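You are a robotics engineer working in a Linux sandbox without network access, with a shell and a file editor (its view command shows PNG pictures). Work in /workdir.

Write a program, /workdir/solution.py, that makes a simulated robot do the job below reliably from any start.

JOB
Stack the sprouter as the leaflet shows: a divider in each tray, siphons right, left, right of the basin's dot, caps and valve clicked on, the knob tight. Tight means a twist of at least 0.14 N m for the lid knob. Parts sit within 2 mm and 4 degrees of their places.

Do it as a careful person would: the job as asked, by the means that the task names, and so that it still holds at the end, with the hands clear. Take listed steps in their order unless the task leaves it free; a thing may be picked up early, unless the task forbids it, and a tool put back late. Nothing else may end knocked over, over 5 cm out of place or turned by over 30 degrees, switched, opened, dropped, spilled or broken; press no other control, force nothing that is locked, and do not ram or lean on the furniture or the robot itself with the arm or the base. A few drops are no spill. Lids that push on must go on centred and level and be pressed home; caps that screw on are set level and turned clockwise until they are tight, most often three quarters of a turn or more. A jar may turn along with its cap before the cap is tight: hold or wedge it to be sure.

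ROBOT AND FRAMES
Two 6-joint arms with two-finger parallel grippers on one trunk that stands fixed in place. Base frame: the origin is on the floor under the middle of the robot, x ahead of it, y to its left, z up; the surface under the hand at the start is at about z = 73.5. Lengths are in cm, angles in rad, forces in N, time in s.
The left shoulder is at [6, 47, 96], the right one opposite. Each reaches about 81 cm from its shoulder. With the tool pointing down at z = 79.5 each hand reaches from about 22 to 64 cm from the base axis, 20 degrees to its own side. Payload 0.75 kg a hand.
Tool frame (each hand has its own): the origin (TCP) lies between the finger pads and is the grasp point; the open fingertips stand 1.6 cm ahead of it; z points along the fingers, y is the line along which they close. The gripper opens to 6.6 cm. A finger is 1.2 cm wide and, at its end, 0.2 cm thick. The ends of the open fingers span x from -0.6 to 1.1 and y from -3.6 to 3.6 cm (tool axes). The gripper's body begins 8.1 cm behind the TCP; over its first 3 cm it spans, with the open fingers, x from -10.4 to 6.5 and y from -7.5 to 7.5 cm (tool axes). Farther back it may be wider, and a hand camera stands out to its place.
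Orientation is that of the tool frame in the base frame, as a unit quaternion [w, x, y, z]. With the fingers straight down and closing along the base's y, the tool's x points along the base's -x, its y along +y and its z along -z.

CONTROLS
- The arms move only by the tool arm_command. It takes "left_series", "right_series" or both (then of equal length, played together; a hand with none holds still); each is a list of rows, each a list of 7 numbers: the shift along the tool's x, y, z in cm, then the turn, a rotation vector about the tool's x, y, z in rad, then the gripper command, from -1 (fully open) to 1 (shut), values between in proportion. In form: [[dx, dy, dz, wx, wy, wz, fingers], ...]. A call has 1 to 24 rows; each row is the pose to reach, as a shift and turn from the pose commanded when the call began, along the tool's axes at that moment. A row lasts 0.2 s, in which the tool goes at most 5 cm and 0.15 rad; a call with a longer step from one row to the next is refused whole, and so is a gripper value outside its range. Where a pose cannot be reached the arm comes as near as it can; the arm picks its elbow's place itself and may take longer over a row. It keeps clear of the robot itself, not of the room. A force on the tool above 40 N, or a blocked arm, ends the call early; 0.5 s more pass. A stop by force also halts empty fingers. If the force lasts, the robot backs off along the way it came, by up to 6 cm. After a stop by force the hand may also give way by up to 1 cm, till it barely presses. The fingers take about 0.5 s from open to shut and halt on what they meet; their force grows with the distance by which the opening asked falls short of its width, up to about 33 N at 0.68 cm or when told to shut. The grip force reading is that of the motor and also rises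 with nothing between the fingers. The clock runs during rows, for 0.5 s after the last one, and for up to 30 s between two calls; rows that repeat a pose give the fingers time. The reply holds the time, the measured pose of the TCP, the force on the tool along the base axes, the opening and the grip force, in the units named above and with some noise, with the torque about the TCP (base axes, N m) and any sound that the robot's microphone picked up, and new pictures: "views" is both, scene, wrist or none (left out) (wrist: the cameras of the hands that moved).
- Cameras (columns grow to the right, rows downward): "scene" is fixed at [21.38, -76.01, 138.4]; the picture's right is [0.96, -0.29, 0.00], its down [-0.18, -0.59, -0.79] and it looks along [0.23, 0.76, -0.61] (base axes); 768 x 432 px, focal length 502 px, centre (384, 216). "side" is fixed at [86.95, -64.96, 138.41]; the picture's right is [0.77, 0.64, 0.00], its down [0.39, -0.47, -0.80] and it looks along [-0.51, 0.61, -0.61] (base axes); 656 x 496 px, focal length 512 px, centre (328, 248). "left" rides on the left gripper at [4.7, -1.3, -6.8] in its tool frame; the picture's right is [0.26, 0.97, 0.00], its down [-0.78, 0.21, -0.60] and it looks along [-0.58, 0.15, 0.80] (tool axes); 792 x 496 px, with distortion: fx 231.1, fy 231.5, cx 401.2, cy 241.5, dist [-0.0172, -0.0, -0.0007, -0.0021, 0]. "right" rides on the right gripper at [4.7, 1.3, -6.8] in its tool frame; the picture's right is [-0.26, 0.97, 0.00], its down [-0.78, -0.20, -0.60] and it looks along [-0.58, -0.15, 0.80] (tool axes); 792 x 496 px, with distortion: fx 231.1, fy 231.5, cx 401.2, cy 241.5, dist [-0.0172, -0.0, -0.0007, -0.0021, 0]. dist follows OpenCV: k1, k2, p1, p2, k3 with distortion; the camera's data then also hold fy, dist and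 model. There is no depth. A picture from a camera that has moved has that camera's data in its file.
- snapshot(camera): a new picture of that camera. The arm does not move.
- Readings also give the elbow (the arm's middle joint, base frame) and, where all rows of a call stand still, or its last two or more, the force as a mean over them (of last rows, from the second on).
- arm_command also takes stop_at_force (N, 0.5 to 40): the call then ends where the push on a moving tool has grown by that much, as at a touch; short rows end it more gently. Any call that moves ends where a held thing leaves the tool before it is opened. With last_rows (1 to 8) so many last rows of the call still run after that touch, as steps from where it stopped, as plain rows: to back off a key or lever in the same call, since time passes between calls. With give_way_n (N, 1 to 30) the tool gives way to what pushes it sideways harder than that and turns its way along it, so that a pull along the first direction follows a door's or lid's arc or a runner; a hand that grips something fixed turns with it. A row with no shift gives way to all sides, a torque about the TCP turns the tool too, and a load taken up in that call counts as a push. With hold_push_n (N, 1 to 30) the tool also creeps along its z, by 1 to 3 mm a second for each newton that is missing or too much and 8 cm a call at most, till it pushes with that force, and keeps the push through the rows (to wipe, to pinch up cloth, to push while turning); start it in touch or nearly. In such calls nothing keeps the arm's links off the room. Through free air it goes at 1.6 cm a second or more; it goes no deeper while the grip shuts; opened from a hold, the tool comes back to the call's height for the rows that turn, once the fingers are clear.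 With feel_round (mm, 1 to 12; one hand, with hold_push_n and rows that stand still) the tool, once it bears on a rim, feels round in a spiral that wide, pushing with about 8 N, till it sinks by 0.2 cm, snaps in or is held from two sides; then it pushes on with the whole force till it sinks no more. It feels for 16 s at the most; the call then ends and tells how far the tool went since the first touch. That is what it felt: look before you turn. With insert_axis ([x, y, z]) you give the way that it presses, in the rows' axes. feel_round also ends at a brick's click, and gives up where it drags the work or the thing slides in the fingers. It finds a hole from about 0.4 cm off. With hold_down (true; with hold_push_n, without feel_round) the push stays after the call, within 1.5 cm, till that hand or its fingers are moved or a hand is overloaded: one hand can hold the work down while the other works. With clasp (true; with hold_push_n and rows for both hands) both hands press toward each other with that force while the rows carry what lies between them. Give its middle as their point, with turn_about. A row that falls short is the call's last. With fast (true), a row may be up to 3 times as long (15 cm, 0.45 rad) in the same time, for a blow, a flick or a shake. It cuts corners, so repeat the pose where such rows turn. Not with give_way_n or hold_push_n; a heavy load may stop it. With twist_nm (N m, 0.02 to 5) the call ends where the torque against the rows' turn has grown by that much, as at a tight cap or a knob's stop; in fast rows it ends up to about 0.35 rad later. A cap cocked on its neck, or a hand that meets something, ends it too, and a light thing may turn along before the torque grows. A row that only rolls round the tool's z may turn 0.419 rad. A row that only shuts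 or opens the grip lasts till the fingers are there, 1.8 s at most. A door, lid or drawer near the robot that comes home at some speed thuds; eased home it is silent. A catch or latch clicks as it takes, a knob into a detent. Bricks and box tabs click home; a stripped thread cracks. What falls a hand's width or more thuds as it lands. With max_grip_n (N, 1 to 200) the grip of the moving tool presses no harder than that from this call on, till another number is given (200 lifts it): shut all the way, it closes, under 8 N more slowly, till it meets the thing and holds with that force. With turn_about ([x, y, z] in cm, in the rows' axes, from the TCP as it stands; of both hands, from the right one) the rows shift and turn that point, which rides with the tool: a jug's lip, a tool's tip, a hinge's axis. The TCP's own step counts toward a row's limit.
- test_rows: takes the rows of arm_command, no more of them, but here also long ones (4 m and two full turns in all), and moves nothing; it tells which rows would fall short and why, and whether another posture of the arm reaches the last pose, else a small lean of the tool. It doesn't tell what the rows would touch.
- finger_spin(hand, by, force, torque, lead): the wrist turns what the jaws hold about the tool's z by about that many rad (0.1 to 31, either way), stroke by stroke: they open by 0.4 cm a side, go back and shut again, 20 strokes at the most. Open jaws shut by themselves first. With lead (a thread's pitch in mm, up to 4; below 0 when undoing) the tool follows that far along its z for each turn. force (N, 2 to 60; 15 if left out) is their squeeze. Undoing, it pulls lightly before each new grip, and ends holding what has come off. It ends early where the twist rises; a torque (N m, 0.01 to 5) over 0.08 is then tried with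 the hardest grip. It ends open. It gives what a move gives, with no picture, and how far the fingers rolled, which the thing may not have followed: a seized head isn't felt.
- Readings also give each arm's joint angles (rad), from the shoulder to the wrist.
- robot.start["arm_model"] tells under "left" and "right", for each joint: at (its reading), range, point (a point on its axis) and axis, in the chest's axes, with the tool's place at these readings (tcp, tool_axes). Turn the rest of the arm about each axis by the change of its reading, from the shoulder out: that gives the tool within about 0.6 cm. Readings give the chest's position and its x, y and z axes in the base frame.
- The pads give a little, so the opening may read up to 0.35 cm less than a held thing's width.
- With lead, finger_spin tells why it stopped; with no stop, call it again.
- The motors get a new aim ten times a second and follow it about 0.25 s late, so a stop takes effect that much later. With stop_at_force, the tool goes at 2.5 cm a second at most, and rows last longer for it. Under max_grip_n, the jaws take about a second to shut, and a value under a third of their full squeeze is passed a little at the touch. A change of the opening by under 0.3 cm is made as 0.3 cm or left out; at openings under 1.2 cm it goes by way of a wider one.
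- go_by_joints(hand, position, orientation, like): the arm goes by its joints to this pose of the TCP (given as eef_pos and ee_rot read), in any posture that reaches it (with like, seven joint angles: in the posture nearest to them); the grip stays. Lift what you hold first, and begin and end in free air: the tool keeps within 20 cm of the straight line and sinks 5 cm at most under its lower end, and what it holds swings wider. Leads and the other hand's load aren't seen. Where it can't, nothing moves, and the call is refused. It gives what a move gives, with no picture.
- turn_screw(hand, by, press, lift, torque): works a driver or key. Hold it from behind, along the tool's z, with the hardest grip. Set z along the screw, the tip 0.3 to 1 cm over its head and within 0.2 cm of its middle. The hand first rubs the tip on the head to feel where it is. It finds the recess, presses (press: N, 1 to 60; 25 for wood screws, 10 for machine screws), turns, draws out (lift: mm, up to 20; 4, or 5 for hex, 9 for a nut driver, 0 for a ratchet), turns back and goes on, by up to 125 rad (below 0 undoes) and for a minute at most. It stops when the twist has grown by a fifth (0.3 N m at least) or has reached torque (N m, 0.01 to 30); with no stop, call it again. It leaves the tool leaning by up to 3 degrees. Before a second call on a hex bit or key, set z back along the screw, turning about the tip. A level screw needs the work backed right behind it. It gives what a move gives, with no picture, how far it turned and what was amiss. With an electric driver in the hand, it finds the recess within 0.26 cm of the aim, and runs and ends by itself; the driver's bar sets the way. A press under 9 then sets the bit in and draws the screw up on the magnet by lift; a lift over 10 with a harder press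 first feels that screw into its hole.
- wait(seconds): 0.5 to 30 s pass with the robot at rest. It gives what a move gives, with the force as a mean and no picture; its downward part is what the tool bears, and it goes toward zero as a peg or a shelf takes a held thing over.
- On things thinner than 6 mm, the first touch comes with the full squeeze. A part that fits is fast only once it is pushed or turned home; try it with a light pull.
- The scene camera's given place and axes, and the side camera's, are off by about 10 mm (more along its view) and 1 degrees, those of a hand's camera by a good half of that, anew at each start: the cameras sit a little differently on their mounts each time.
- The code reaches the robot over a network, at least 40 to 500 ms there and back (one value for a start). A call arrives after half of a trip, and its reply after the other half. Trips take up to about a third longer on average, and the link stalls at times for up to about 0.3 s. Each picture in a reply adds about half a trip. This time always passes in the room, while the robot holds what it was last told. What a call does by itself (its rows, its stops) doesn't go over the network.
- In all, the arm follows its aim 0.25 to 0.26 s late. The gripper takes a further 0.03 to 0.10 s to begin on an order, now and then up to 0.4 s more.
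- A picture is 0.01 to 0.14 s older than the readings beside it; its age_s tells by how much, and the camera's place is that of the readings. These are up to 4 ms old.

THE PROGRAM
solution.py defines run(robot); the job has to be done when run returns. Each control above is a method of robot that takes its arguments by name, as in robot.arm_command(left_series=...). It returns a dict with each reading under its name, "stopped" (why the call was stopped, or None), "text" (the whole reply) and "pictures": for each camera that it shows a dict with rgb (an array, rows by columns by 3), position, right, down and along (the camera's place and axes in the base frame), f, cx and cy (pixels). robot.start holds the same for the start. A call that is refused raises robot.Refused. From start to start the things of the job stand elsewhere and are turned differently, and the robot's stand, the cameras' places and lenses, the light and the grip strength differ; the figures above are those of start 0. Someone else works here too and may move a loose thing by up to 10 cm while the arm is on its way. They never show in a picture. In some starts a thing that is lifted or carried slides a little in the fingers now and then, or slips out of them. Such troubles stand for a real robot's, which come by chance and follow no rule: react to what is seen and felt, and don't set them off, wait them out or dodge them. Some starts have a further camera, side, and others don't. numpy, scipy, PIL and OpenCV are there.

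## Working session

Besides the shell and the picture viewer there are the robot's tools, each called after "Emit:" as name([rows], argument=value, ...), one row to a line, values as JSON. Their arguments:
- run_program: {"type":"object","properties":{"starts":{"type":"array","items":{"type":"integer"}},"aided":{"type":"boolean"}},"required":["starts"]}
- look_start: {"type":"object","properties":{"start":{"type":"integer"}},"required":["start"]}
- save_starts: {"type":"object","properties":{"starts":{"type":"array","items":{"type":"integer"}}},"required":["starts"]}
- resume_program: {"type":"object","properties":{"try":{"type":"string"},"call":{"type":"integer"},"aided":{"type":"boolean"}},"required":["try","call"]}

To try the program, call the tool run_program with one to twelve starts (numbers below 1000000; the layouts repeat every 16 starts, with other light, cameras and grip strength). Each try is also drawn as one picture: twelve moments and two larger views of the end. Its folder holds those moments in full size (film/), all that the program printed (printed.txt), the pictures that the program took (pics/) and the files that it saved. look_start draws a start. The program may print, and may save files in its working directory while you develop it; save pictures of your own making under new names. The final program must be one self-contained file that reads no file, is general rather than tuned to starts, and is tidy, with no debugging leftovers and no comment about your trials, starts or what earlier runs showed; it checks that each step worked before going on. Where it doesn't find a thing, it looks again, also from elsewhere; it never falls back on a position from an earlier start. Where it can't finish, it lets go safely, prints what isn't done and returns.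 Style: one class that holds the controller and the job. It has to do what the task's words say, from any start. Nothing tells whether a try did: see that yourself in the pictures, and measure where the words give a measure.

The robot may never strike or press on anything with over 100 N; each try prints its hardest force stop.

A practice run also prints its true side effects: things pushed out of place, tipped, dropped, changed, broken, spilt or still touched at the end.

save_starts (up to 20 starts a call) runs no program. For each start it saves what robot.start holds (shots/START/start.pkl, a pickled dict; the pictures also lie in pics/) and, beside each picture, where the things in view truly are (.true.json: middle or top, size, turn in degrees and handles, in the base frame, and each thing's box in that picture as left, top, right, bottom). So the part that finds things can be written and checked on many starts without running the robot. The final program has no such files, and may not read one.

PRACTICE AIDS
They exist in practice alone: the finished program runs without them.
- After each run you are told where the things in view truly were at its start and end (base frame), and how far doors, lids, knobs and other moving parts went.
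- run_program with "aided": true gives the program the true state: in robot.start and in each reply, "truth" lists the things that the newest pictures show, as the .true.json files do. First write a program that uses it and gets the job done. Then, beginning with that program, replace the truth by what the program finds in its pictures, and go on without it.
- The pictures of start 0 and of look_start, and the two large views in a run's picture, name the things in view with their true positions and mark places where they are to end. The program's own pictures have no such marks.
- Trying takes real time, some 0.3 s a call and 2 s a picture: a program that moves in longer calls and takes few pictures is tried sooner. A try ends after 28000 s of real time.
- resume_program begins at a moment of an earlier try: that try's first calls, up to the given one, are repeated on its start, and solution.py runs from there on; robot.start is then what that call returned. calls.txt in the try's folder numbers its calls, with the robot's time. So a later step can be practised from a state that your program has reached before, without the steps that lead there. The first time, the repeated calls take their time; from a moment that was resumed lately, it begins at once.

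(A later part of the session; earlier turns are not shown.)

```bash
cd /workdir && cat src/a_head.py src/b_shapes.py
```

```text
"""Stacks the tiered sprouter with two arms, guided by the hand cameras."""
from functools import lru_cache
from itertools import islice, product
from operator import itemgetter

import cv2
import numpy as np
from scipy.optimize import least_squares
from scipy.spatial.transform import Rotation

DEG = np.pi / 180
HANDS = ('left', 'right')
SIDE = {'left': 1, 'right': -1}
UP = np.array([0., 0., 1.])
inv = np.linalg.inv
norm = np.linalg.norm
first = itemgetter(0)


class Record:
    """A bundle of named values."""

    def __init__(self, **values):
        vars(self).update(values)


def rot(vector):
    return cv2.Rodrigues(np.array(vector, float))[0]


def turn_of(matrix):
    return cv2.Rodrigues(matrix[:3, :3])[0][:, 0]


def frame(place=(0, 0, 0), axes=None):
    pose = np.eye(4)
    pose[:3, 3] = place
    if axes is not None:
        pose[:3, :3] = axes
    return pose


def spun(angle, axis=2):
    """The pose that is turned about one of the axes."""
    c, s = np.cos(angle), np.sin(angle)
    a, b = (axis + 1) % 3, (axis + 2) % 3
    pose = np.eye(4)
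    pose[a, a], pose[a, b], pose[b, a], pose[b, b] = c, -s, s, c
    return pose


def pose_of(step):
    return frame(step[:3], rot(step[3:]))


def step_of(pose):
    return np.r_[pose[:3, 3], turn_of(pose)]


def carried(pose, points):
    return np.asarray(points) @ pose[:3, :3].T + pose[:3, 3]


def raised(pose, height):
    return frame((0, 0, height)) @ pose


def unit(vectors):
    return vectors / np.maximum(norm(vectors, axis=-1, keepdims=True), 1e-9)


def heading(vector):
    return np.arctan2(vector[1], vector[0])


def tilt_of(pose):
    return np.arccos(np.clip(pose[2, 2], -1, 1))


def turns(pose, count):
    return [pose @ spun(2 * np.pi * index / count) for index in range(count)]


def along(place, axis):
    """The pose of a round part with this axis; where it lies, its x points up."""
    side = unit(np.cross(axis, UP)) if abs(axis[2]) < .9 else unit(np.cross(axis, [1, 0, 0]))
    return frame(place, np.array([np.cross(side, axis), side, axis]).T)


# The arm: joint axes, link offsets (cm), the joints' working ranges and what weighs on the links (link, cm, kg).
SHOULDER = {hand: np.array([6., 47. * SIDE[hand], 96.]) for hand in HANDS}
AXES = (2, 1, 1, 2, 1, 2)
LINKS = ((0, 0, 0), (0, 0, 0), (5.955, 0, 30), (0, 0, 20), (0, 0, 10), (0, 0, 19.98))
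WORKING = np.array([[-2, 2], [-1.6, 1.17], [.45, 2.9], [-1.8, 1.8], [.25, 2.1], [-2.95, 2.95]])
MASSES = ((1, (2, 0, 20), .8), (2, (0, 0, 10), .32), (3, (0, 0, 5), .41), (4, (0, 0, 4), .11),
          (5, (-1.5, 0, -11.5), .6))
DOWN = np.diag([-1., 1., -1., 1.])
# The least moves that friction allows the joints; the shoulder alone, and the wrist's joints.
LEAST_MOVE = np.array([.003, .004, .006, .002, .002, .002])
PITCH = np.array([0, 1, 0, 0, 0, 0])
WRIST = np.array([0, 0, 0, 1, 1, 1])


def link_poses(hand, joints):
    """The poses of the six links; the last one is the tool's."""
    pose, poses = frame(SHOULDER[hand]), []
    for angle, axis, offset in zip(joints, AXES, LINKS):
        link = spun(angle, axis)
        link[:3, 3] = offset
        pose = pose @ link
        poses.append(pose)
    return poses


def tool_pose(hand, joints):
    return link_poses(hand, joints)[-1]


def joints_for(hand, pose):
    """The joint angles with the elbow up, or None where the pose is too far."""
    wrist = pose[:3, 3] - LINKS[5][2] * pose[:3, 2] - SHOULDER[hand]
    upper, offset = np.hypot(LINKS[2][0], LINKS[2][2]), np.arctan2(LINKS[2][0], LINKS[2][2])
    fore = LINKS[3][2] + LINKS[4][2]
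    cosine = (wrist @ wrist - upper ** 2 - fore ** 2) / (2 * upper * fore)
    if abs(cosine) > 1:
        return None
    bend = np.arccos(cosine)
    waist, elbow = heading(wrist), bend + offset
    shoulder = (np.arctan2(norm(wrist[:2]), wrist[2]) - offset
                - np.arctan2(fore * np.sin(bend), upper + fore * np.cos(bend)))
    rest = (spun(waist) @ spun(shoulder + elbow, 1))[:3, :3].T @ pose[:3, :3]
    return np.array([waist, shoulder, elbow, np.arctan2(rest[1, 2], rest[0, 2]),
                     np.arccos(np.clip(rest[2, 2], -1, 1)), np.arctan2(rest[2, 1], -rest[2, 0])])


def jacobian(hand, joints, point):
    """How a point of the tool (base frame) moves with each joint: 3 x 6, cm per rad."""
    return np.array([np.cross(link[:3, axis], point - link[:3, 3])
                     for link, axis in zip(link_poses(hand, joints), AXES)]).T


def weight_torques(hand, joints):
    links, torques = link_poses(hand, joints), np.zeros(6)
    axes = np.array([link[:3, axis] for link, axis in zip(links, AXES)])
    origins = np.array([link[:3, 3] for link in links])
    for index, centre, mass in MASSES:
        arms = carried(links[index], centre) - origins
        torques[:index + 1] += .0981 * mass * (axes[:, 1] * arms[:, 0] - axes[:, 0] * arms[:, 1])[:index + 1]
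    return torques


def lag_of(hand, joints, ways, push=0.):
    """How far the joints come to rest from their aims after moving these ways, with the tool pushing down."""
    torques = weight_torques(hand, joints) + push / 100 * jacobian(hand, joints, tool_pose(hand, joints)[:3, 3])[2]
    return (torques * [0, 2.8, 2.55, 10, 9, 0] - ways * (2.7 + abs(torques) * [0, 1.55, 1.2, 0, 0, 0])) / 1000


def strain_of(joints):
    """How awkward a posture is; infinite where the arm can't work in it."""
    if joints is None:
        return np.inf
    room = np.minimum(joints - WORKING[:, 0], WORKING[:, 1] - joints)
    return np.inf if room.min() < 0 else (np.maximum(1 - room / .4, 0) ** 2).sum() + .1 * joints[3] ** 2


def leaning(place, yaw=0., lean=0., towards=0.):
    """A tool pose that points down, turned by yaw, with the fingers leaning out towards a heading."""
    return frame(place) @ spun(towards) @ spun(-lean, 1) @ spun(yaw - towards) @ DOWN


def square(half, z, corner=.6):
    """The outline of a square with rounded corners."""
    angles = (np.arange(4)[:, None] + np.linspace(0, 1, 5)).ravel() * np.pi / 2
    middles = np.repeat([[1, 1], [-1, 1], [-1, -1], [1, -1]], 5, axis=0) * (half - corner)
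    return np.c_[middles + corner * np.c_[np.cos(angles), np.sin(angles)], np.full(20, z)]


def rings(*profile):
    """Points of a round body, from pairs of radius and height."""
    angles = np.arange(32) * np.pi / 16
    return np.vstack([np.c_[r * np.cos(angles), r * np.sin(angles), np.full(32, z)] for r, z in profile])


def block(xs, ys, zs):
    return np.stack(np.meshgrid(xs, ys, zs, indexing='ij'), -1).reshape(-1, 3).astype(float)


def box(outer, inner, height, floor):
    """The solids of an open square box: four walls and a floor, each as a middle and half sizes."""
    middle, half = (outer + inner) / 2, (outer - inner) / 2
    return [(s * middle, 0, 0, half, outer, height / 2) for s in (1, -1)] + [
        (0, s * middle, 0, outer, half, height / 2) for s in (1, -1)] + [
        (0, 0, (floor - height) / 2, outer, outer, floor / 2)]


def rim_edges(height):
    """The edges of a tray or the tank: the rim's outside and inside, and the outline of the walls."""
    shoulder = square(5.806, height / 2 - .2, .52)
    return [(shoulder, 1), (square(5.497, height / 2 - .28, .25), -1),
            (np.vstack([shoulder, square(5.806, .51 - height / 2, .52)]), 1)]


def round_edges(*profile):
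    """The edges of a round part: its outline, and the shoulder under its top."""
    return [(rings(*profile), 1), (rings(profile[1]), 1)]


# The parts, each about its middle. An edge is the outline of a convex set of points, with the sign of the
# step in the part's colour from outside to inside; crisp is the share of the edges that a good fit meets.
SIPHON = 2.8
KINDS = {
    'basin': Record(colour='green', size=(12.6, 12.6, 4.), crisp=.5, solids=box(6.3, 5.5, 4., .5),
                    edges=[(np.vstack([square(6.37, 1.75, .93), square(6.17, 2., .73)]), 1),
                           (square(5.49, 1.9, .2), -1)]),
    'tray': Record(colour='white', size=(11.6, 11.6, 3.6), crisp=.6, edges=rim_edges(3.6),
                   solids=box(5.8, 5.5, 3.6, .7) + [(SIPHON, 0, -.6, .4, .4, .55), (0, 5.3, 0, .5, .2, 1.3),
                                                    (0, -5.3, 0, .5, .2, 1.3)]),
    'tank': Record(colour='blue', size=(11.6, 11.6, 4.6), crisp=.6, solids=box(5.8, 5.5, 4.6, .7),
                   edges=rim_edges(4.6)),
    'lid': Record(colour='green', size=(11.6, 11.6, 3.3), crisp=.65,
                  solids=[(0, 0, -1.25, 5.8, 5.8, .4), (0, 0, .4, 1, 1, 1.25)],
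                  edges=[(np.vstack([square(5.79, -.85, .53), square(5.78, -1.14, .53)]), 1)]),
    'divider': Record(colour='green', size=(.3, 10.9, 2.2), crisp=.55, solids=[(0, 0, 0, .15, 5.45, 1.1)],
                      edges=[(block([-.15, .15], [-5.35, 5.35], [-1.03, 1.09]), 1)]),
    'cap': Record(colour='red', size=(1.6, 1.6, 2.), crisp=.55, solids=[(0, 0, 0, .75, .75, 1)],
                  edges=round_edges((.79, -.98), (.79, .825), (.6, 1.))),
    'valve': Record(colour='yellow', size=(2., 2., 2.8), crisp=.5, solids=[(0, 0, 0, .95, .95, 1.4)],
                    edges=round_edges((.995, -1.37), (.978, 1.25), (.77, 1.4))),
    'knob': Record(colour='white', size=(3.2, 3.2, 2.8), crisp=.38, solids=[(0, 0, 0, 1.5, 1.5, 1.4)],
                   edges=round_edges((1.56, 0.), (1.57, 1.15), (1.32, 1.4))),
}

COUNTS = {'basin': 1, 'tank': 1, 'tray': 3, 'lid': 1, 'divider': 3, 'cap': 3, 'valve': 1, 'knob': 1}
ROOM = 18
SURE = .25
HOLE = .25
ROUND = ('cap', 'valve', 'knob')
BOXES = ('basin', 'tray', 'tank')
LEANS = (0, 12, -12, 24, -24, 36, -36)

# How strongly a pixel shows a colour, and whether it has that colour at all.
STRENGTH = {
    'green': lambda r, g, b: 2 * g - r - b,
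    'blue': lambda r, g, b: 2 * b - r - g,
    'red': lambda r, g, b: r - g,
    'yellow': lambda r, g, b: .5 * (r + g) - 1.55 * b,
    'white': lambda r, g, b: np.minimum(np.minimum(r, g), b),
    'light': lambda r, g, b: .3 * r + .6 * g + .1 * b,
    'black': lambda r, g, b: -2.5 * np.minimum((r + g + b) / 3, 130),
}
HAS_COLOUR = {
    'green': lambda r, g, b: g > 1.2 * np.maximum(r, b) + 3,
    'blue': lambda r, g, b: (b > 1.4 * g) & (b > r + 15),
    'red': lambda r, g, b: r > 1.9 * g + 15,
    'yellow': lambda r, g, b: (g > 2.1 * b + 8) & (r > g) & (r < 1.7 * g),
    'white': lambda r, g, b: (abs(b - r) < .11 * g) & (abs(2 * g - r - b) < .14 * g) & (g > 70),
    'wood': lambda r, g, b: (r > 1.05 * g) & (r < 1.6 * g) & (b < .88 * g) & (b > .48 * g) & (g > 35),
    'board': lambda r, g, b: (b - r > .11 * g) & (r > .6 * g) & (b > g) & (b < 1.35 * g) & (g > 35),
}

# A finger in the tool frame, y counted from its pad: sections of z, x from, x to, y from, y to.
FINGER = ((1.6, -.05, .95, 0, .2), (-2, -1.3, 1.95, .1, 1.7), (-4, -2, 2.55, .2, 2.8), (-6, -2.4, 3.5, .3, 3),
          (-7, -2.4, 1, .3, 7))
# Its sharp edges, as a start, an end and a direction away from the finger.
FINGER_EDGES = (((.945, .2, 1.58), (1.566, 1.457, -1.42), (0, 1, 0)),
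                ((-.035, 0, 1.58), (-1.8, .48, -3.42), (-1, 0, 0)),
                ((.1, 0, 1.58), (.8, 0, 1.58), (0, 0, 1)))
# The bracket on the gripper's back, as x and z along its outline.
BRACKET = ((-4.5, -11), (-6.3, -11), (-8.2, -10.3), (-10.2, -9.5), (-10.8, -10.6), (-11.3, -11.8), (-10, -13.5))
TIP = .45
FULL_OPENING = 6.6
# The plan of the table: cell size, and the x and y of each cell.
CELL = .4
PLAN = np.stack(np.meshgrid(np.arange(16, 78, CELL), np.arange(-70, 74, CELL), indexing='ij'), -1)


def usual_mount(hand):
    """Where a hand's camera sits in its tool frame, before the fingers tell better."""
    s = SIDE[hand]
    axes = np.array([[.256 * s, .967, 0], [-.775, .205 * s, -.597], [-.577, .153 * s, .802]]).T
    return frame((4.76, -1.27 * s, -6.76), Rotation.from_matrix(axes).as_matrix())


def pixels(lens, points):
    """Where points in a camera's frame show in its picture."""
    fx, fy, cx, cy, k1, k2, p1, p2, k3 = lens
    depth = np.maximum(points[..., 2], .2)
    x, y = np.clip(points[..., 0] / depth, -30, 30), np.clip(points[..., 1] / depth, -30, 30)
    r = np.minimum(x * x + y * y, 6)
    gain = 1 + r * (k1 + r * (k2 + r * k3))
    return np.stack([(x * gain + 2 * p1 * x * y + p2 * (r + 2 * x * x)) * fx + cx,
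                     (y * gain + 2 * p2 * x * y + p1 * (r + 2 * y * y)) * fy + cy], -1)


def sampled(image, places, border=cv2.BORDER_REPLICATE):
    places = np.asarray(places, np.float32)
    values = cv2.remap(image, places if places.ndim == 3 else places[None], None, cv2.INTER_LINEAR,
                       borderMode=border)
    return values if places.ndim == 3 else values[0]


def outline(points, count):
    """Samples the outline of a convex set (camera frame): places, and directions along it."""
    flat = (points[:, :2] / np.maximum(points[:, 2:], .2) * 1000).astype(np.float32)
    order = cv2.convexHull(flat, returnPoints=False)[:, 0]
    loop = points[np.r_[order, order[0]]]
    sides = np.diff(loop, axis=0)
    lengths = norm(sides, axis=1)
    ends = np.cumsum(lengths)
    along = (np.arange(count) + .5) / count * ends[-1]
    index = np.searchsorted(ends, along)
    directions = unit(sides)[index]
    return loop[index + 1] - directions * (ends[index] - along)[:, None], directions


def corners(kind):
    return block(*np.outer(KINDS[kind].size, [-.5, .5]))


@lru_cache(None)
def hand_points(opening):
    """Points on the fingers, the gripper's body and the cameras, in the tool frame."""
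    table = np.array(FINGER)[::-1]
    across = np.linspace(-2.4, 2.4, 5)
    points = [block([-2.4, 1], np.linspace(-7.5, 7.5, 11), [-7.5]), block([4, 6.5], across, [-6.5, -9]),
              block([-4, 0, 4], [-4, 0, 4], [-13, -18, -23])] + [block([x], across, [z]) for x, z in BRACKET]
    for z in np.r_[1.6:-1.5:-.4, -2:-6.1:-.8]:
        back, front, inner, outer = (np.interp(z, table[:, 0], column) for column in table.T[1:])
        section = block(np.linspace(back, front, 4), np.linspace(inner, outer, 2 + (z < -1)) + opening / 2, [z])
        points += [section, section * [1, -1, 1]]
    return np.vstack(points)


def gap_between(points, parts):
    """The least distance from the points to the solids of the parts."""
    gap = 5.
    for part in parts:
        local = carried(inv(part.pose), points)
        local = local[(abs(local) < np.array(KINDS[part.kind].size) / 2 + gap).all(1)]
        if len(local):
            solids = np.array(KINDS[part.kind].solids)[:, None]
            beyond = abs(local - solids[..., :3]) - solids[..., 3:]
            gap = min(gap, (norm(np.maximum(beyond, 0), axis=2) + np.minimum(beyond.max(2), 0)).min())
    return gap


# Where a hand looks from to survey its side: x, y outwards and lean in degrees.
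SURVEY = ((31, 42, 0), (36, 42, 15), (43, 42, 28), (43, 16, 28), (36, 16, 15), (31, 16, 0))
# Where its camera stands round the basin, where in the picture it has the basin, and the wrist's roll.
CIRCLE = ((-8, 10, 22, 0, 0), (-14, 6, 18, 0, -1.4), (-10, 30, 30, -.6, -2.4), (-16, 18, 16, .5, -.7),
          (-20, 10, 30, -.5, 1), (0, 14, 20, 0, 1.6), (4, 26, 24, .6, 2.6))
# Where the table is searched.
SWEEP = block([37, 56], np.arange(-55, 56, 22), [0])
# The leaflet's steps: a part, its place in the frame of the last tier, and the side of a tray's siphon.
STEPS = (('tray', (0, 0, 3.3), 1), ('cap', (SIPHON, 0, .05), 0), ('divider', (0, 0, -.1), 0),
         ('tray', (0, 0, 3.1), -1), ('cap', (SIPHON, 0, .05), 0), ('divider', (0, 0, -.1), 0),
         ('tray', (0, 0, 3.1), 1), ('cap', (SIPHON, 0, .05), 0), ('divider', (0, 0, -.1), 0),
         ('tank', (0, 0, 3.6), 0), ('valve', (0, 0, 0), 0), ('lid', (0, 0, 3.45), 0), ('knob', (0, 0, 2.5), 0))
# How far over its place a part meets what it goes into or onto.
ENTRY = {'tray': .5, 'tank': .5, 'lid': .5, 'divider': 2.6, 'cap': .85, 'valve': .7, 'knob': .55}
# Where else, in cm, a part is tried that does not go in.
PROBES = ((0, 0, 0), (0, 0, 0), (.2, 0, 0), (0, .2, 0), (-.2, 0, 0), (0, -.2, 0))
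TIERS = (*BOXES, 'lid')
CLICKING = ('cap', 'valve')
TRIES = 6
```

```bash
cd /workdir && cat src/c_see.py src/d_find.py
```

```text
class Mishap(Exception):
    """A step did not go as planned."""


class Sprouter:
    def __init__(self, robot):
        self.robot = robot
        self.random = np.random.default_rng(0)
        self.mount = {hand: usual_mount(hand) for hand in HANDS}
        self.errors = {hand: np.zeros(24) for hand in HANDS}
        self.gains = {hand: np.ones(3) for hand in HANDS}
        self.grip = {hand: -1. for hand in HANDS}
        self.extra_lag = {hand: np.zeros((2, 6)) for hand in HANDS}
        self.held = {hand: None for hand in HANDS}
        self.read, self.aim, self.latest, self.adrift = {}, {}, {}, set()
        self.parts, self.stack, self.lost = [], [], []
        self.heard = ''
        self.table = 73.5
        self.top = np.ones(PLAN.shape[:2], np.float32)
        self.ground, self.foreign = 0 * self.top, 0 * self.top
        self.note(robot.start)

    # ---- Pictures ----

    def true_pose(self, hand, read, errors=None, joints=None, torques=None):
        """Where the tool really is when it is read at a pose: stand, joint offsets, sag and hand."""
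        stand, offsets, sag, wrist = (self.errors[hand] if errors is None else errors).reshape(4, 6)
        joints = joints_for(hand, read) if joints is None else joints
        torques = weight_torques(hand, joints) if torques is None else torques
        pose = tool_pose(hand, joints + offsets + sag * torques) @ pose_of(wrist)
        return frame(SHOULDER[hand]) @ pose_of(stand) @ frame(-SHOULDER[hand]) @ pose

    def make_view(self, hand, picture, read, opening):
        lens = (picture['f'], picture.get('fy', picture['f']), picture['cx'], picture['cy'],
                *picture.get('dist', [0] * 5))
        view = Record(hand=hand, rgb=picture['rgb'], lens=lens, read=read, opening=opening, load=self.load(hand),
                      sighting=None)
        self.place_view(view)
        self.latest[hand] = view
        return view

    def load(self, hand):
        """The corners of what a hand holds, in the tool frame."""
        part = self.held[hand]
        return part and carried(part.in_hand, corners(part.kind))

    def place_view(self, view):
        """Sets a view's camera pose, and the mask of what the fingers leave clear."""
        view.tool = self.true_pose(view.hand, view.read)
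        view.camera = view.tool @ self.mount[view.hand]
        view.layers = {}
        view.clear = np.zeros(view.rgb.shape[:2], np.uint8)
        view.clear[2:-2, 2:-2] = 1
        sections = [block(s[1:3], np.add(s[3:], view.opening / 2), s[:1]) for s in FINGER]
        for side in (1, -1):
            for near, far in zip(sections, sections[1:]):
                self.cover(view, carried(view.tool, np.vstack([near, far]) * [1, side, 1]))
        if view.load is not None:
            self.cover(view, carried(view.tool, view.load))

    @staticmethod
    def cover(view, points, margin=3):
        """Marks the outline of these points as hiding what lies behind."""
        places = pixels(view.lens, carried(inv(view.camera), points))
        hull = cv2.convexHull(places.round().astype(np.int32))
        cv2.fillConvexPoly(view.clear, hull, 0)
        cv2.polylines(view.clear, [hull], True, 0, 2 * margin)

    def layer(self, view, colour, mask=False):
        if (colour, mask) not in view.layers:
            image = cv2.GaussianBlur(view.rgb.astype(np.float32), (0, 0), .9 if mask else .6)
            planes = [plane * np.float32(gain) for plane, gain in zip(cv2.split(image), self.gains[view.hand])]
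            view.layers[colour, mask] = (HAS_COLOUR if mask else STRENGTH)[colour](*planes).astype(np.float32)
        return view.layers[colour, mask]

    def balance(self, hand, views):
        """Sets a camera's colour gains from the brightest white that it sees."""
        colours = np.vstack([cv2.blur(view.rgb, (3, 3))[view.clear > 0][::5] for view in views])
        colours = colours[colours.max(1) < 250]
        self.gains[hand] = 220 / np.median(colours[colours.min(1) >= np.percentile(colours.min(1), 95)], axis=0)

    # ---- Fitting edges ----

    def probes(self, view, colour, points, directions, signs, pivot, span):
        """Looks across edges (camera frame; outside lies to their left) for steps in a colour.

        Gives the steps' heights at half pixels, and how far each edge shifts with a step of the pivot.
        """
        places = pixels(view.lens, points)
        along = unit(pixels(view.lens, points + .01 * directions) - places)
        outward = np.c_[along[:, 1], -along[:, 0]]
        line = places[:, None] + outward[:, None] * np.arange(-span - 1.5, span + 1.6, .5)[:, None]
        values = sampled(self.layer(view, colour), line) * signs[:, None]
        light = sampled(self.layer(view, 'light'), line)
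        clear = sampled(view.clear, line, cv2.BORDER_CONSTANT)
        broad = np.maximum(values[:, :-6] - values[:, 6:], 0)
        sharp = np.maximum(values[:, 2:-4] - values[:, 4:-2], 0) + abs(light[:, 2:-4] - light[:, 4:-2])
        steps = np.sqrt(broad * sharp) * clear[:, :-6] * clear[:, 6:]
        pull = np.c_[outward, -(outward * points[:, :2]).sum(1) / points[:, 2]] * view.lens[0] / points[:, 2:]
        pull = pull @ pivot[:3, :3]
        shifts = np.c_[pull, np.cross(carried(inv(pivot), points), pull)]
        seen = (clear[:, 2 * span + 3] > 0) & (points[:, 2] > 1.5)
        return steps[seen], shifts[seen]

    def best_step(self, steps, shifts, spread):
        """Searches the range of spread for the step that puts the most edges on steps in colour."""
        middle = steps.shape[1] // 2
        merit = np.pad(steps ** 2 / (steps ** 2 + 150) * (1 + steps / 150), ((0, 0), (1, 1))).astype(np.float32)
        starts = np.arange(len(steps)) * merit.shape[1]
        mean, root = np.zeros(6), np.diag(spread)
        for _ in range(5):
            blur = max(1., .6 * np.median(norm(shifts @ root, axis=1)))
            table = cv2.GaussianBlur(merit, (6 * int(blur) + 1, 1), blur, borderType=cv2.BORDER_CONSTANT) * blur
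            tries = mean + self.random.normal(size=(1200, 6)) @ root.T
            index = np.clip((2 * tries @ shifts.T + middle + 1.5).astype(int), 0, merit.shape[1] - 1)
            scores = table.ravel()[index + starts].mean(1) * np.exp(-.01 * ((tries / spread) ** 2).sum(1))
            best = tries[np.argsort(-scores)[:30]]
            mean, root = best.mean(0), np.linalg.cholesky(1.3 * np.cov(best.T) + np.diag((.02 * spread) ** 2))
        return mean

    @staticmethod
    def settle_step(steps, shifts, spread, moved):
        """Least squares on the nearest steps in colour. Gives the step, its covariance and each edge's merit."""
        middle, rows = steps.shape[1] // 2, np.arange(len(steps))
        offsets = (np.arange(steps.shape[1]) - middle) / 2
        peaks = np.zeros_like(steps)
        peaks[:, 1:-1] = steps[:, 1:-1] * ((steps[:, 1:-1] >= steps[:, :-2]) & (steps[:, 1:-1] > steps[:, 2:]))
        index = np.clip((peaks / (1 + (offsets / 2) ** 2)).argmax(1), 1, steps.shape[1] - 2)
        before, height, after = steps[rows, index - 1], peaks[rows, index], steps[rows, index + 1]
        misses = offsets[index] + np.clip((after - before) / (4 * (2 * height - before - after) + 1e-6), -.3, .3)
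        strength = height ** 2 / (height ** 2 + 100)
        step = np.zeros(6)
        for scale in (1.5, 1, .6, .5, .5):
            merit = strength / (1 + ((misses - shifts @ step) / scale) ** 2)
            weights = merit * min(1, 40 / len(steps)) / .3 ** 2
            information = shifts.T @ (shifts * weights[:, None]) + np.diag(spread ** -2.)
            step = np.linalg.solve(information, shifts.T @ (weights * misses) - moved / spread ** 2)
        return step, inv(information), merit

    def align(self, pose, views, colour, edges_in, spread, axes=None, search=True):
        """Moves a pose, within spread along the axes, till its edges lie on those in the pictures."""
        spread, moved = np.array(spread, float), np.zeros(6)
        axes = np.eye(3) if axes is None else axes
        found = Record(pose=pose, support=0., seen=0., covariance=np.diag(spread ** 2), merit=0.)
        for scope in (1, .3, 0, 0, 0) if search else (0, 0, 0):
            pivot = frame(pose[:3, 3], axes)
            near = min(norm(view.camera[:3, 3] - pose[:3, 3]) for view in views)
            span = int(np.clip(scope * 3 * views[0].lens[0] * (spread[:3].max() + 4 * spread[3:].max()) / near, 4, 60))
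            edges = [edges_in(view, inv(view.camera) @ pose) for view in views]
            probes = [self.probes(view, colour, *edge, inv(view.camera) @ pivot, span)
                      for view, edge in zip(views, edges)]
            steps, shifts = (np.vstack(column) for column in zip(*probes))
            if len(steps) < 8:
                return found
            if scope:
                thin = slice(None, None, 1 + len(steps) // 250)
                step = self.best_step(steps[thin], shifts[thin], spread * scope)
            else:
                step, covariance, merit = self.settle_step(steps, shifts, spread, moved)
            pose, moved = pivot @ pose_of(step) @ inv(pivot) @ pose, moved + step
        return Record(pose=pose, support=merit.mean(), merit=merit.sum(), covariance=covariance,
                      seen=len(steps) / len(edges[0][0]))

    def fit(self, kind, pose, views, spread, **options):
        """Fits a part's edges to the views; flat edges show from the part's top only."""
        shape = KINDS[kind]
        count = 80 if shape.size[1] > 5 else 40

        def edges_in(_, relative):
            edges = [(points, sign) for points, sign in shape.edges
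                     if np.ptp(points[:, 2]) or points[0, 2] < inv(relative)[2, 3]]
            loops = [outline(carried(relative, points), count) for points, _ in edges]
            signs = np.repeat([sign for _, sign in edges], count)
            return (*(np.vstack(column) for column in zip(*loops)), signs)

        return self.align(pose, views, shape.colour, edges_in, spread, **options)

    def find_mount(self, hand, views):
        """Finds the camera's place on the hand from the edges of the open fingers."""
        blend = np.percentile([view.rgb for view in views], 75, axis=0, method='nearest')
        view = Record(hand=hand, rgb=blend, lens=views[0].lens, camera=np.eye(4), layers={},
                      clear=np.ones(blend.shape[:2], np.uint8))
        points, directions, outward = [], [], []
        for side in (1, -1):
            for start, end, away in np.array(FINGER_EDGES) * [1, side, 1]:
                along = np.linspace(.05, .95, 8 + int(6 * norm(end - start)))[:, None]
                points.append(start + along * (end - start) + [0, side * views[0].opening / 2, 0])
                directions.append(unit(end - start) + 0 * along)
                outward.append(away + 0 * along)
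        points, directions, outward = np.vstack(points), np.vstack(directions), np.vstack(outward)

        def edges_in(_, relative):
            places, along, away = carried(relative, points), directions @ relative[:3, :3].T, outward @ relative[:3, :3].T
            return places, along * np.sign((np.cross(away, along) * places).sum(1))[:, None], np.ones(len(places))

        spread = [.35, .35, .8, .007, .007, .007]
        fits = [self.align(frame((0, 0, depth)) @ inv(usual_mount(hand)), [view], 'black', edges_in, spread)
                for depth in (-1, 0, 1)]
        best = max(fits, key=lambda found: found.merit)
        self.mount[hand] = inv(best.pose)
        return best.support

    # ---- Finding things ----

    def plan_of(self, views, colour, height):
        """For each cell of the table's plan: the share of the views with the colour there, and how well it is seen."""
        votes, total = np.zeros((2, *PLAN.shape[:2]), np.float32)
        cells = np.dstack([PLAN, np.full(PLAN.shape[:2], height)]).astype(np.float32)
        for view in views:
            points = carried(inv(view.camera).astype(np.float32), cells)
            places = pixels(view.lens, points)
            steepness = np.maximum(view.camera[2, 3] - height, 0) / norm(points, axis=2)
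            weight = sampled(view.clear, places, cv2.BORDER_CONSTANT) * (points[..., 2] > 3) * steepness ** 4
            votes += weight * sampled(self.layer(view, colour, True), places)
            total += weight
        return votes / (total + 1e-4), total / (total + .02)

    def map_ground(self, views):
        """Maps the table top and the boards on it."""
        def patches(mask, reach, area):
            count, labels = cv2.connectedComponents(cv2.dilate(mask, np.ones((reach, reach))))
            cells = (cv2.findNonZero(mask * (labels == label)) for label in range(1, count))
            return [patch for patch in cells if len(patch) * CELL ** 2 > area]

        wood, board = (np.uint8(self.plan_of(views, colour, self.table + height)[0] > least)
                       for colour, height, least in (('wood', 0, .85), ('board', 1, .6)))
        self.top, self.ground = np.zeros((2, *wood.shape), np.float32)
        cv2.fillConvexPoly(self.top, cv2.convexHull(np.vstack(patches(cv2.erode(wood, np.ones((5, 5))), 1, 200))), 1)
        self.top = cv2.dilate(self.top, np.ones((5, 5)))
        for cells in patches(cv2.morphologyEx(board * np.uint8(self.top), cv2.MORPH_OPEN, np.ones((2, 2))), 19, 40):
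            cv2.fillConvexPoly(self.ground, cv2.boxPoints(cv2.minAreaRect(cells)).round().astype(np.int32), 1)
        self.foreign = self.top * (wood == 0) * (self.ground == 0)

    def map_obstacles(self):
        """Raises the ground over what stands on the table and is no part."""
        for part in self.parts:
            self.foreign[norm(PLAN - part.pose[:2, 3], axis=2) < .75 * norm(KINDS[part.kind].size)] = 0
        self.foreign = cv2.morphologyEx(np.uint8(self.foreign), cv2.MORPH_OPEN, np.ones((7, 7)))
        self.ground += self.foreign * (1 + 2 * CELL * cv2.distanceTransform(self.foreign, cv2.DIST_L2, 3))

    def hints(self, kind, views, height, count):
        """Level poses at which the plan of the table looks most like a part of this kind."""
        shape = KINDS[kind]
        share, seen = self.plan_of(views, shape.colour, height)
        evidence = (2 * share - 1) * seen
        half, large = np.maximum(np.array(shape.size[:2]) / 2, .45), shape.size[1] > 5
        yaws = np.arange(0, 90 if half[0] == half[1] else 180, 8 if large else 180) * DEG
        offsets = np.arange(-24, 25) * CELL
        grid = block(offsets, offsets, [0]).reshape(49, 49, 3)
        scores = []
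        for yaw in yaws:
            beyond = (abs(carried(spun(-yaw), grid)[..., :2]) - half).max(2)
            inner, outer = 1. * (beyond < 0), 1. * ((beyond > .3) & (beyond < 1.5))
            kernel = (inner / inner.sum() - outer / outer.sum()) / 2
            scores.append(cv2.filter2D(evidence, -1, kernel.astype(np.float32), borderType=cv2.BORDER_CONSTANT))
        best, turn = np.max(scores, axis=0), np.argmax(scores, axis=0)
        best *= cv2.dilate(self.top, np.ones((7, 7))) * (self.ground < 4)
        poses = []
        while len(poses) < count and best.max() > .15:
            cell = np.unravel_index(best.argmax(), best.shape)
            poses.append(frame((*PLAN[cell], height)) @ spun(yaws[turn[cell]]))
            local = (PLAN - PLAN[cell]) @ poses[-1][:2, :2]
            best[(abs(local) < half + .8).all(2)] = 0
        return poses

    @staticmethod
    def views_on(place, views, count):
        """The views that show a place best."""
        def worth(view):
            point = carried(inv(view.camera), [place])
            clear = sampled(view.clear, pixels(view.lens, point), cv2.BORDER_CONSTANT)[0] * (point[0, 2] > 3)
            return (clear + .01) * (view.camera[2, 3] - place[2]) / norm(point) ** 2

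        return sorted(views, key=worth, reverse=True)[:count]

    def shown(self, view, colour, points, mask=False):
        """A colour's values at the points that a view shows."""
        points = carried(inv(view.camera), points)
        places = pixels(view.lens, points)
        clear = (sampled(view.clear, places, cv2.BORDER_CONSTANT) > 0) & (points[:, 2] > 1.5)
        return sampled(self.layer(view, colour, mask), places)[clear]

    def rate(self, kind, pose, views, spread, **options):
        """Fits a part, and scores the fit by its edges and its colour."""
        found = self.fit(kind, pose, views, spread, **options)
        body = block(*np.outer(KINDS[kind].size, [-.28, 0, .28])) * [1, 1, kind != 'lid'] - [0, 0, kind == 'lid']
        colour = np.hstack([self.shown(view, KINDS[kind].colour, carried(found.pose, body), True) for view in views])
        found.score = found.support * np.sqrt(colour.sum() / (len(colour) + 1)) * min(1, found.seen / .3)
        return found

    def examine(self, kind, hint, views, level=None):
        """The best fit near a hint, of the ways in which such a part can rest on the ground or at a level."""
        size, place = KINDS[kind].size, hint[:3, 3]
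        floor = np.r_[place[:2], level or self.ground_under(place[None])[0]]
        views = self.views_on(place, views, 4)
        if kind not in ROUND:
            start = frame(floor + size[2] / 2 * UP, hint[:3, :3])
            tilts = (.01,) if kind == 'divider' else (.01, .1)
            fits = [self.rate(kind, start, views, [.7, .7, .15 + 3 * tilt, tilt, tilt, .08]) for tilt in tilts]
        else:
            starts = [along(floor + size[2] / 2 * UP, UP)] + [
                along(floor + size[0] / 2 * UP, spun(yaw * DEG)[:3, 0]) for yaw in range(0, 180, 45)]
            fits = [self.rate(kind, start, views, [.5, .5, .3, .02, .02, .25]) for start in starts]
        best = max(fits, key=lambda found: found.score)
        return self.rate(kind, best.pose, views, [.2, .2, .2, .03, .03, .03])

    @staticmethod
    def overlaps(kind, pose, parts):
        """Whether, seen from above, a part at this pose would take the room of one of these."""
        inner = carried(pose, block(*np.outer(KINDS[kind].size, [-.3, 0, .3]))) * [1, 1, 0]
        return any(np.all(abs(carried(inv(part.pose), inner + part.pose[2, 3] * UP))
                          < np.array(KINDS[part.kind].size) / 2 + .1, axis=1).any() for part in parts)

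    def find(self, kind, views, count, known, level=None):
        """Up to count parts of a kind that the views show, beside the known parts."""
        height = (level or self.table + .7) + (.7 if kind == 'lid' else KINDS[kind].size[2] / 2)
        hints = [hint for hint in self.hints(kind, views, height, count + 12) if not self.overlaps(kind, hint, known)]
        fits, parts = [self.examine(kind, hint, views, level) for hint in hints[:count + 4]], []
        for found in sorted(fits, key=lambda found: -found.score):
            if found.score > SURE and len(parts) < count and not self.overlaps(kind, found.pose, known + parts):
                parts.append(Record(kind=kind, pose=found.pose, score=found.score, sought=False))
        self.last_fits = fits
        return parts

    def sight(self, view, pose, spread):
        """Measures the basin in one view alone, for the calibration."""
        found = self.fit('basin', pose, [view], spread)
        view.sighting = None
        if found.support > .55 and found.seen > .55:
            covariance = found.covariance + np.diag([.04] * 3 + [.002] * 3) ** 2
            joints = joints_for(view.hand, view.read)
            view.sighting = Record(relative=inv(view.camera) @ found.pose, support=found.support, joints=joints,
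                                   torques=weight_torques(view.hand, joints),
                                   weights=np.linalg.cholesky(inv(covariance)).T)
        return view.sighting

    def adjust_arms(self, views, basin):
        """Finds the arms' errors with which all sightings show one level basin, and gives its pose."""
        usual = np.tile([.4, .4, .4, .008, .008, .008] + [.035] * 6 + [1e-5, .002, .004, .02, .015, .02]
                        + [.08, .08, .08, .003, .003, .003], 2)
        sighted = [view for view in views if view.sighting]

        def basin_at(x):
            return frame(x[48:51]) @ basin @ spun(x[51])

        def misses(x):
            errors, pose, rows = dict(zip(HANDS, x[:48].reshape(2, 24))), basin_at(x), []
            for view in sighted:
                seen = view.sighting
                tool = self.true_pose(view.hand, view.read, errors[view.hand], seen.joints, seen.torques)
                shown = tool @ self.mount[view.hand] @ seen.relative
                miss = seen.weights @ np.r_[shown[:3, 3] - pose[:3, 3], turn_of(shown[:3, :3] @ pose[:3, :3].T)]
                rows.append(miss / (1 + miss @ miss / 12) ** .35)
            return np.r_[np.ravel(rows), x[:48] / usual]

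        start = np.r_[self.errors['left'], self.errors['right'], np.zeros(4)]
        result = least_squares(misses, start, x_scale=np.r_[usual, 1, 1, 1, .05], max_nfev=15, ftol=1e-4)
        self.errors = dict(zip(HANDS, result.x[:48].reshape(2, 24)))
        for view in views:
            self.place_view(view)
        self.last_misses = norm(result.fun[:-48].reshape(-1, 6), axis=1)
        return basin_at(result.x)
```

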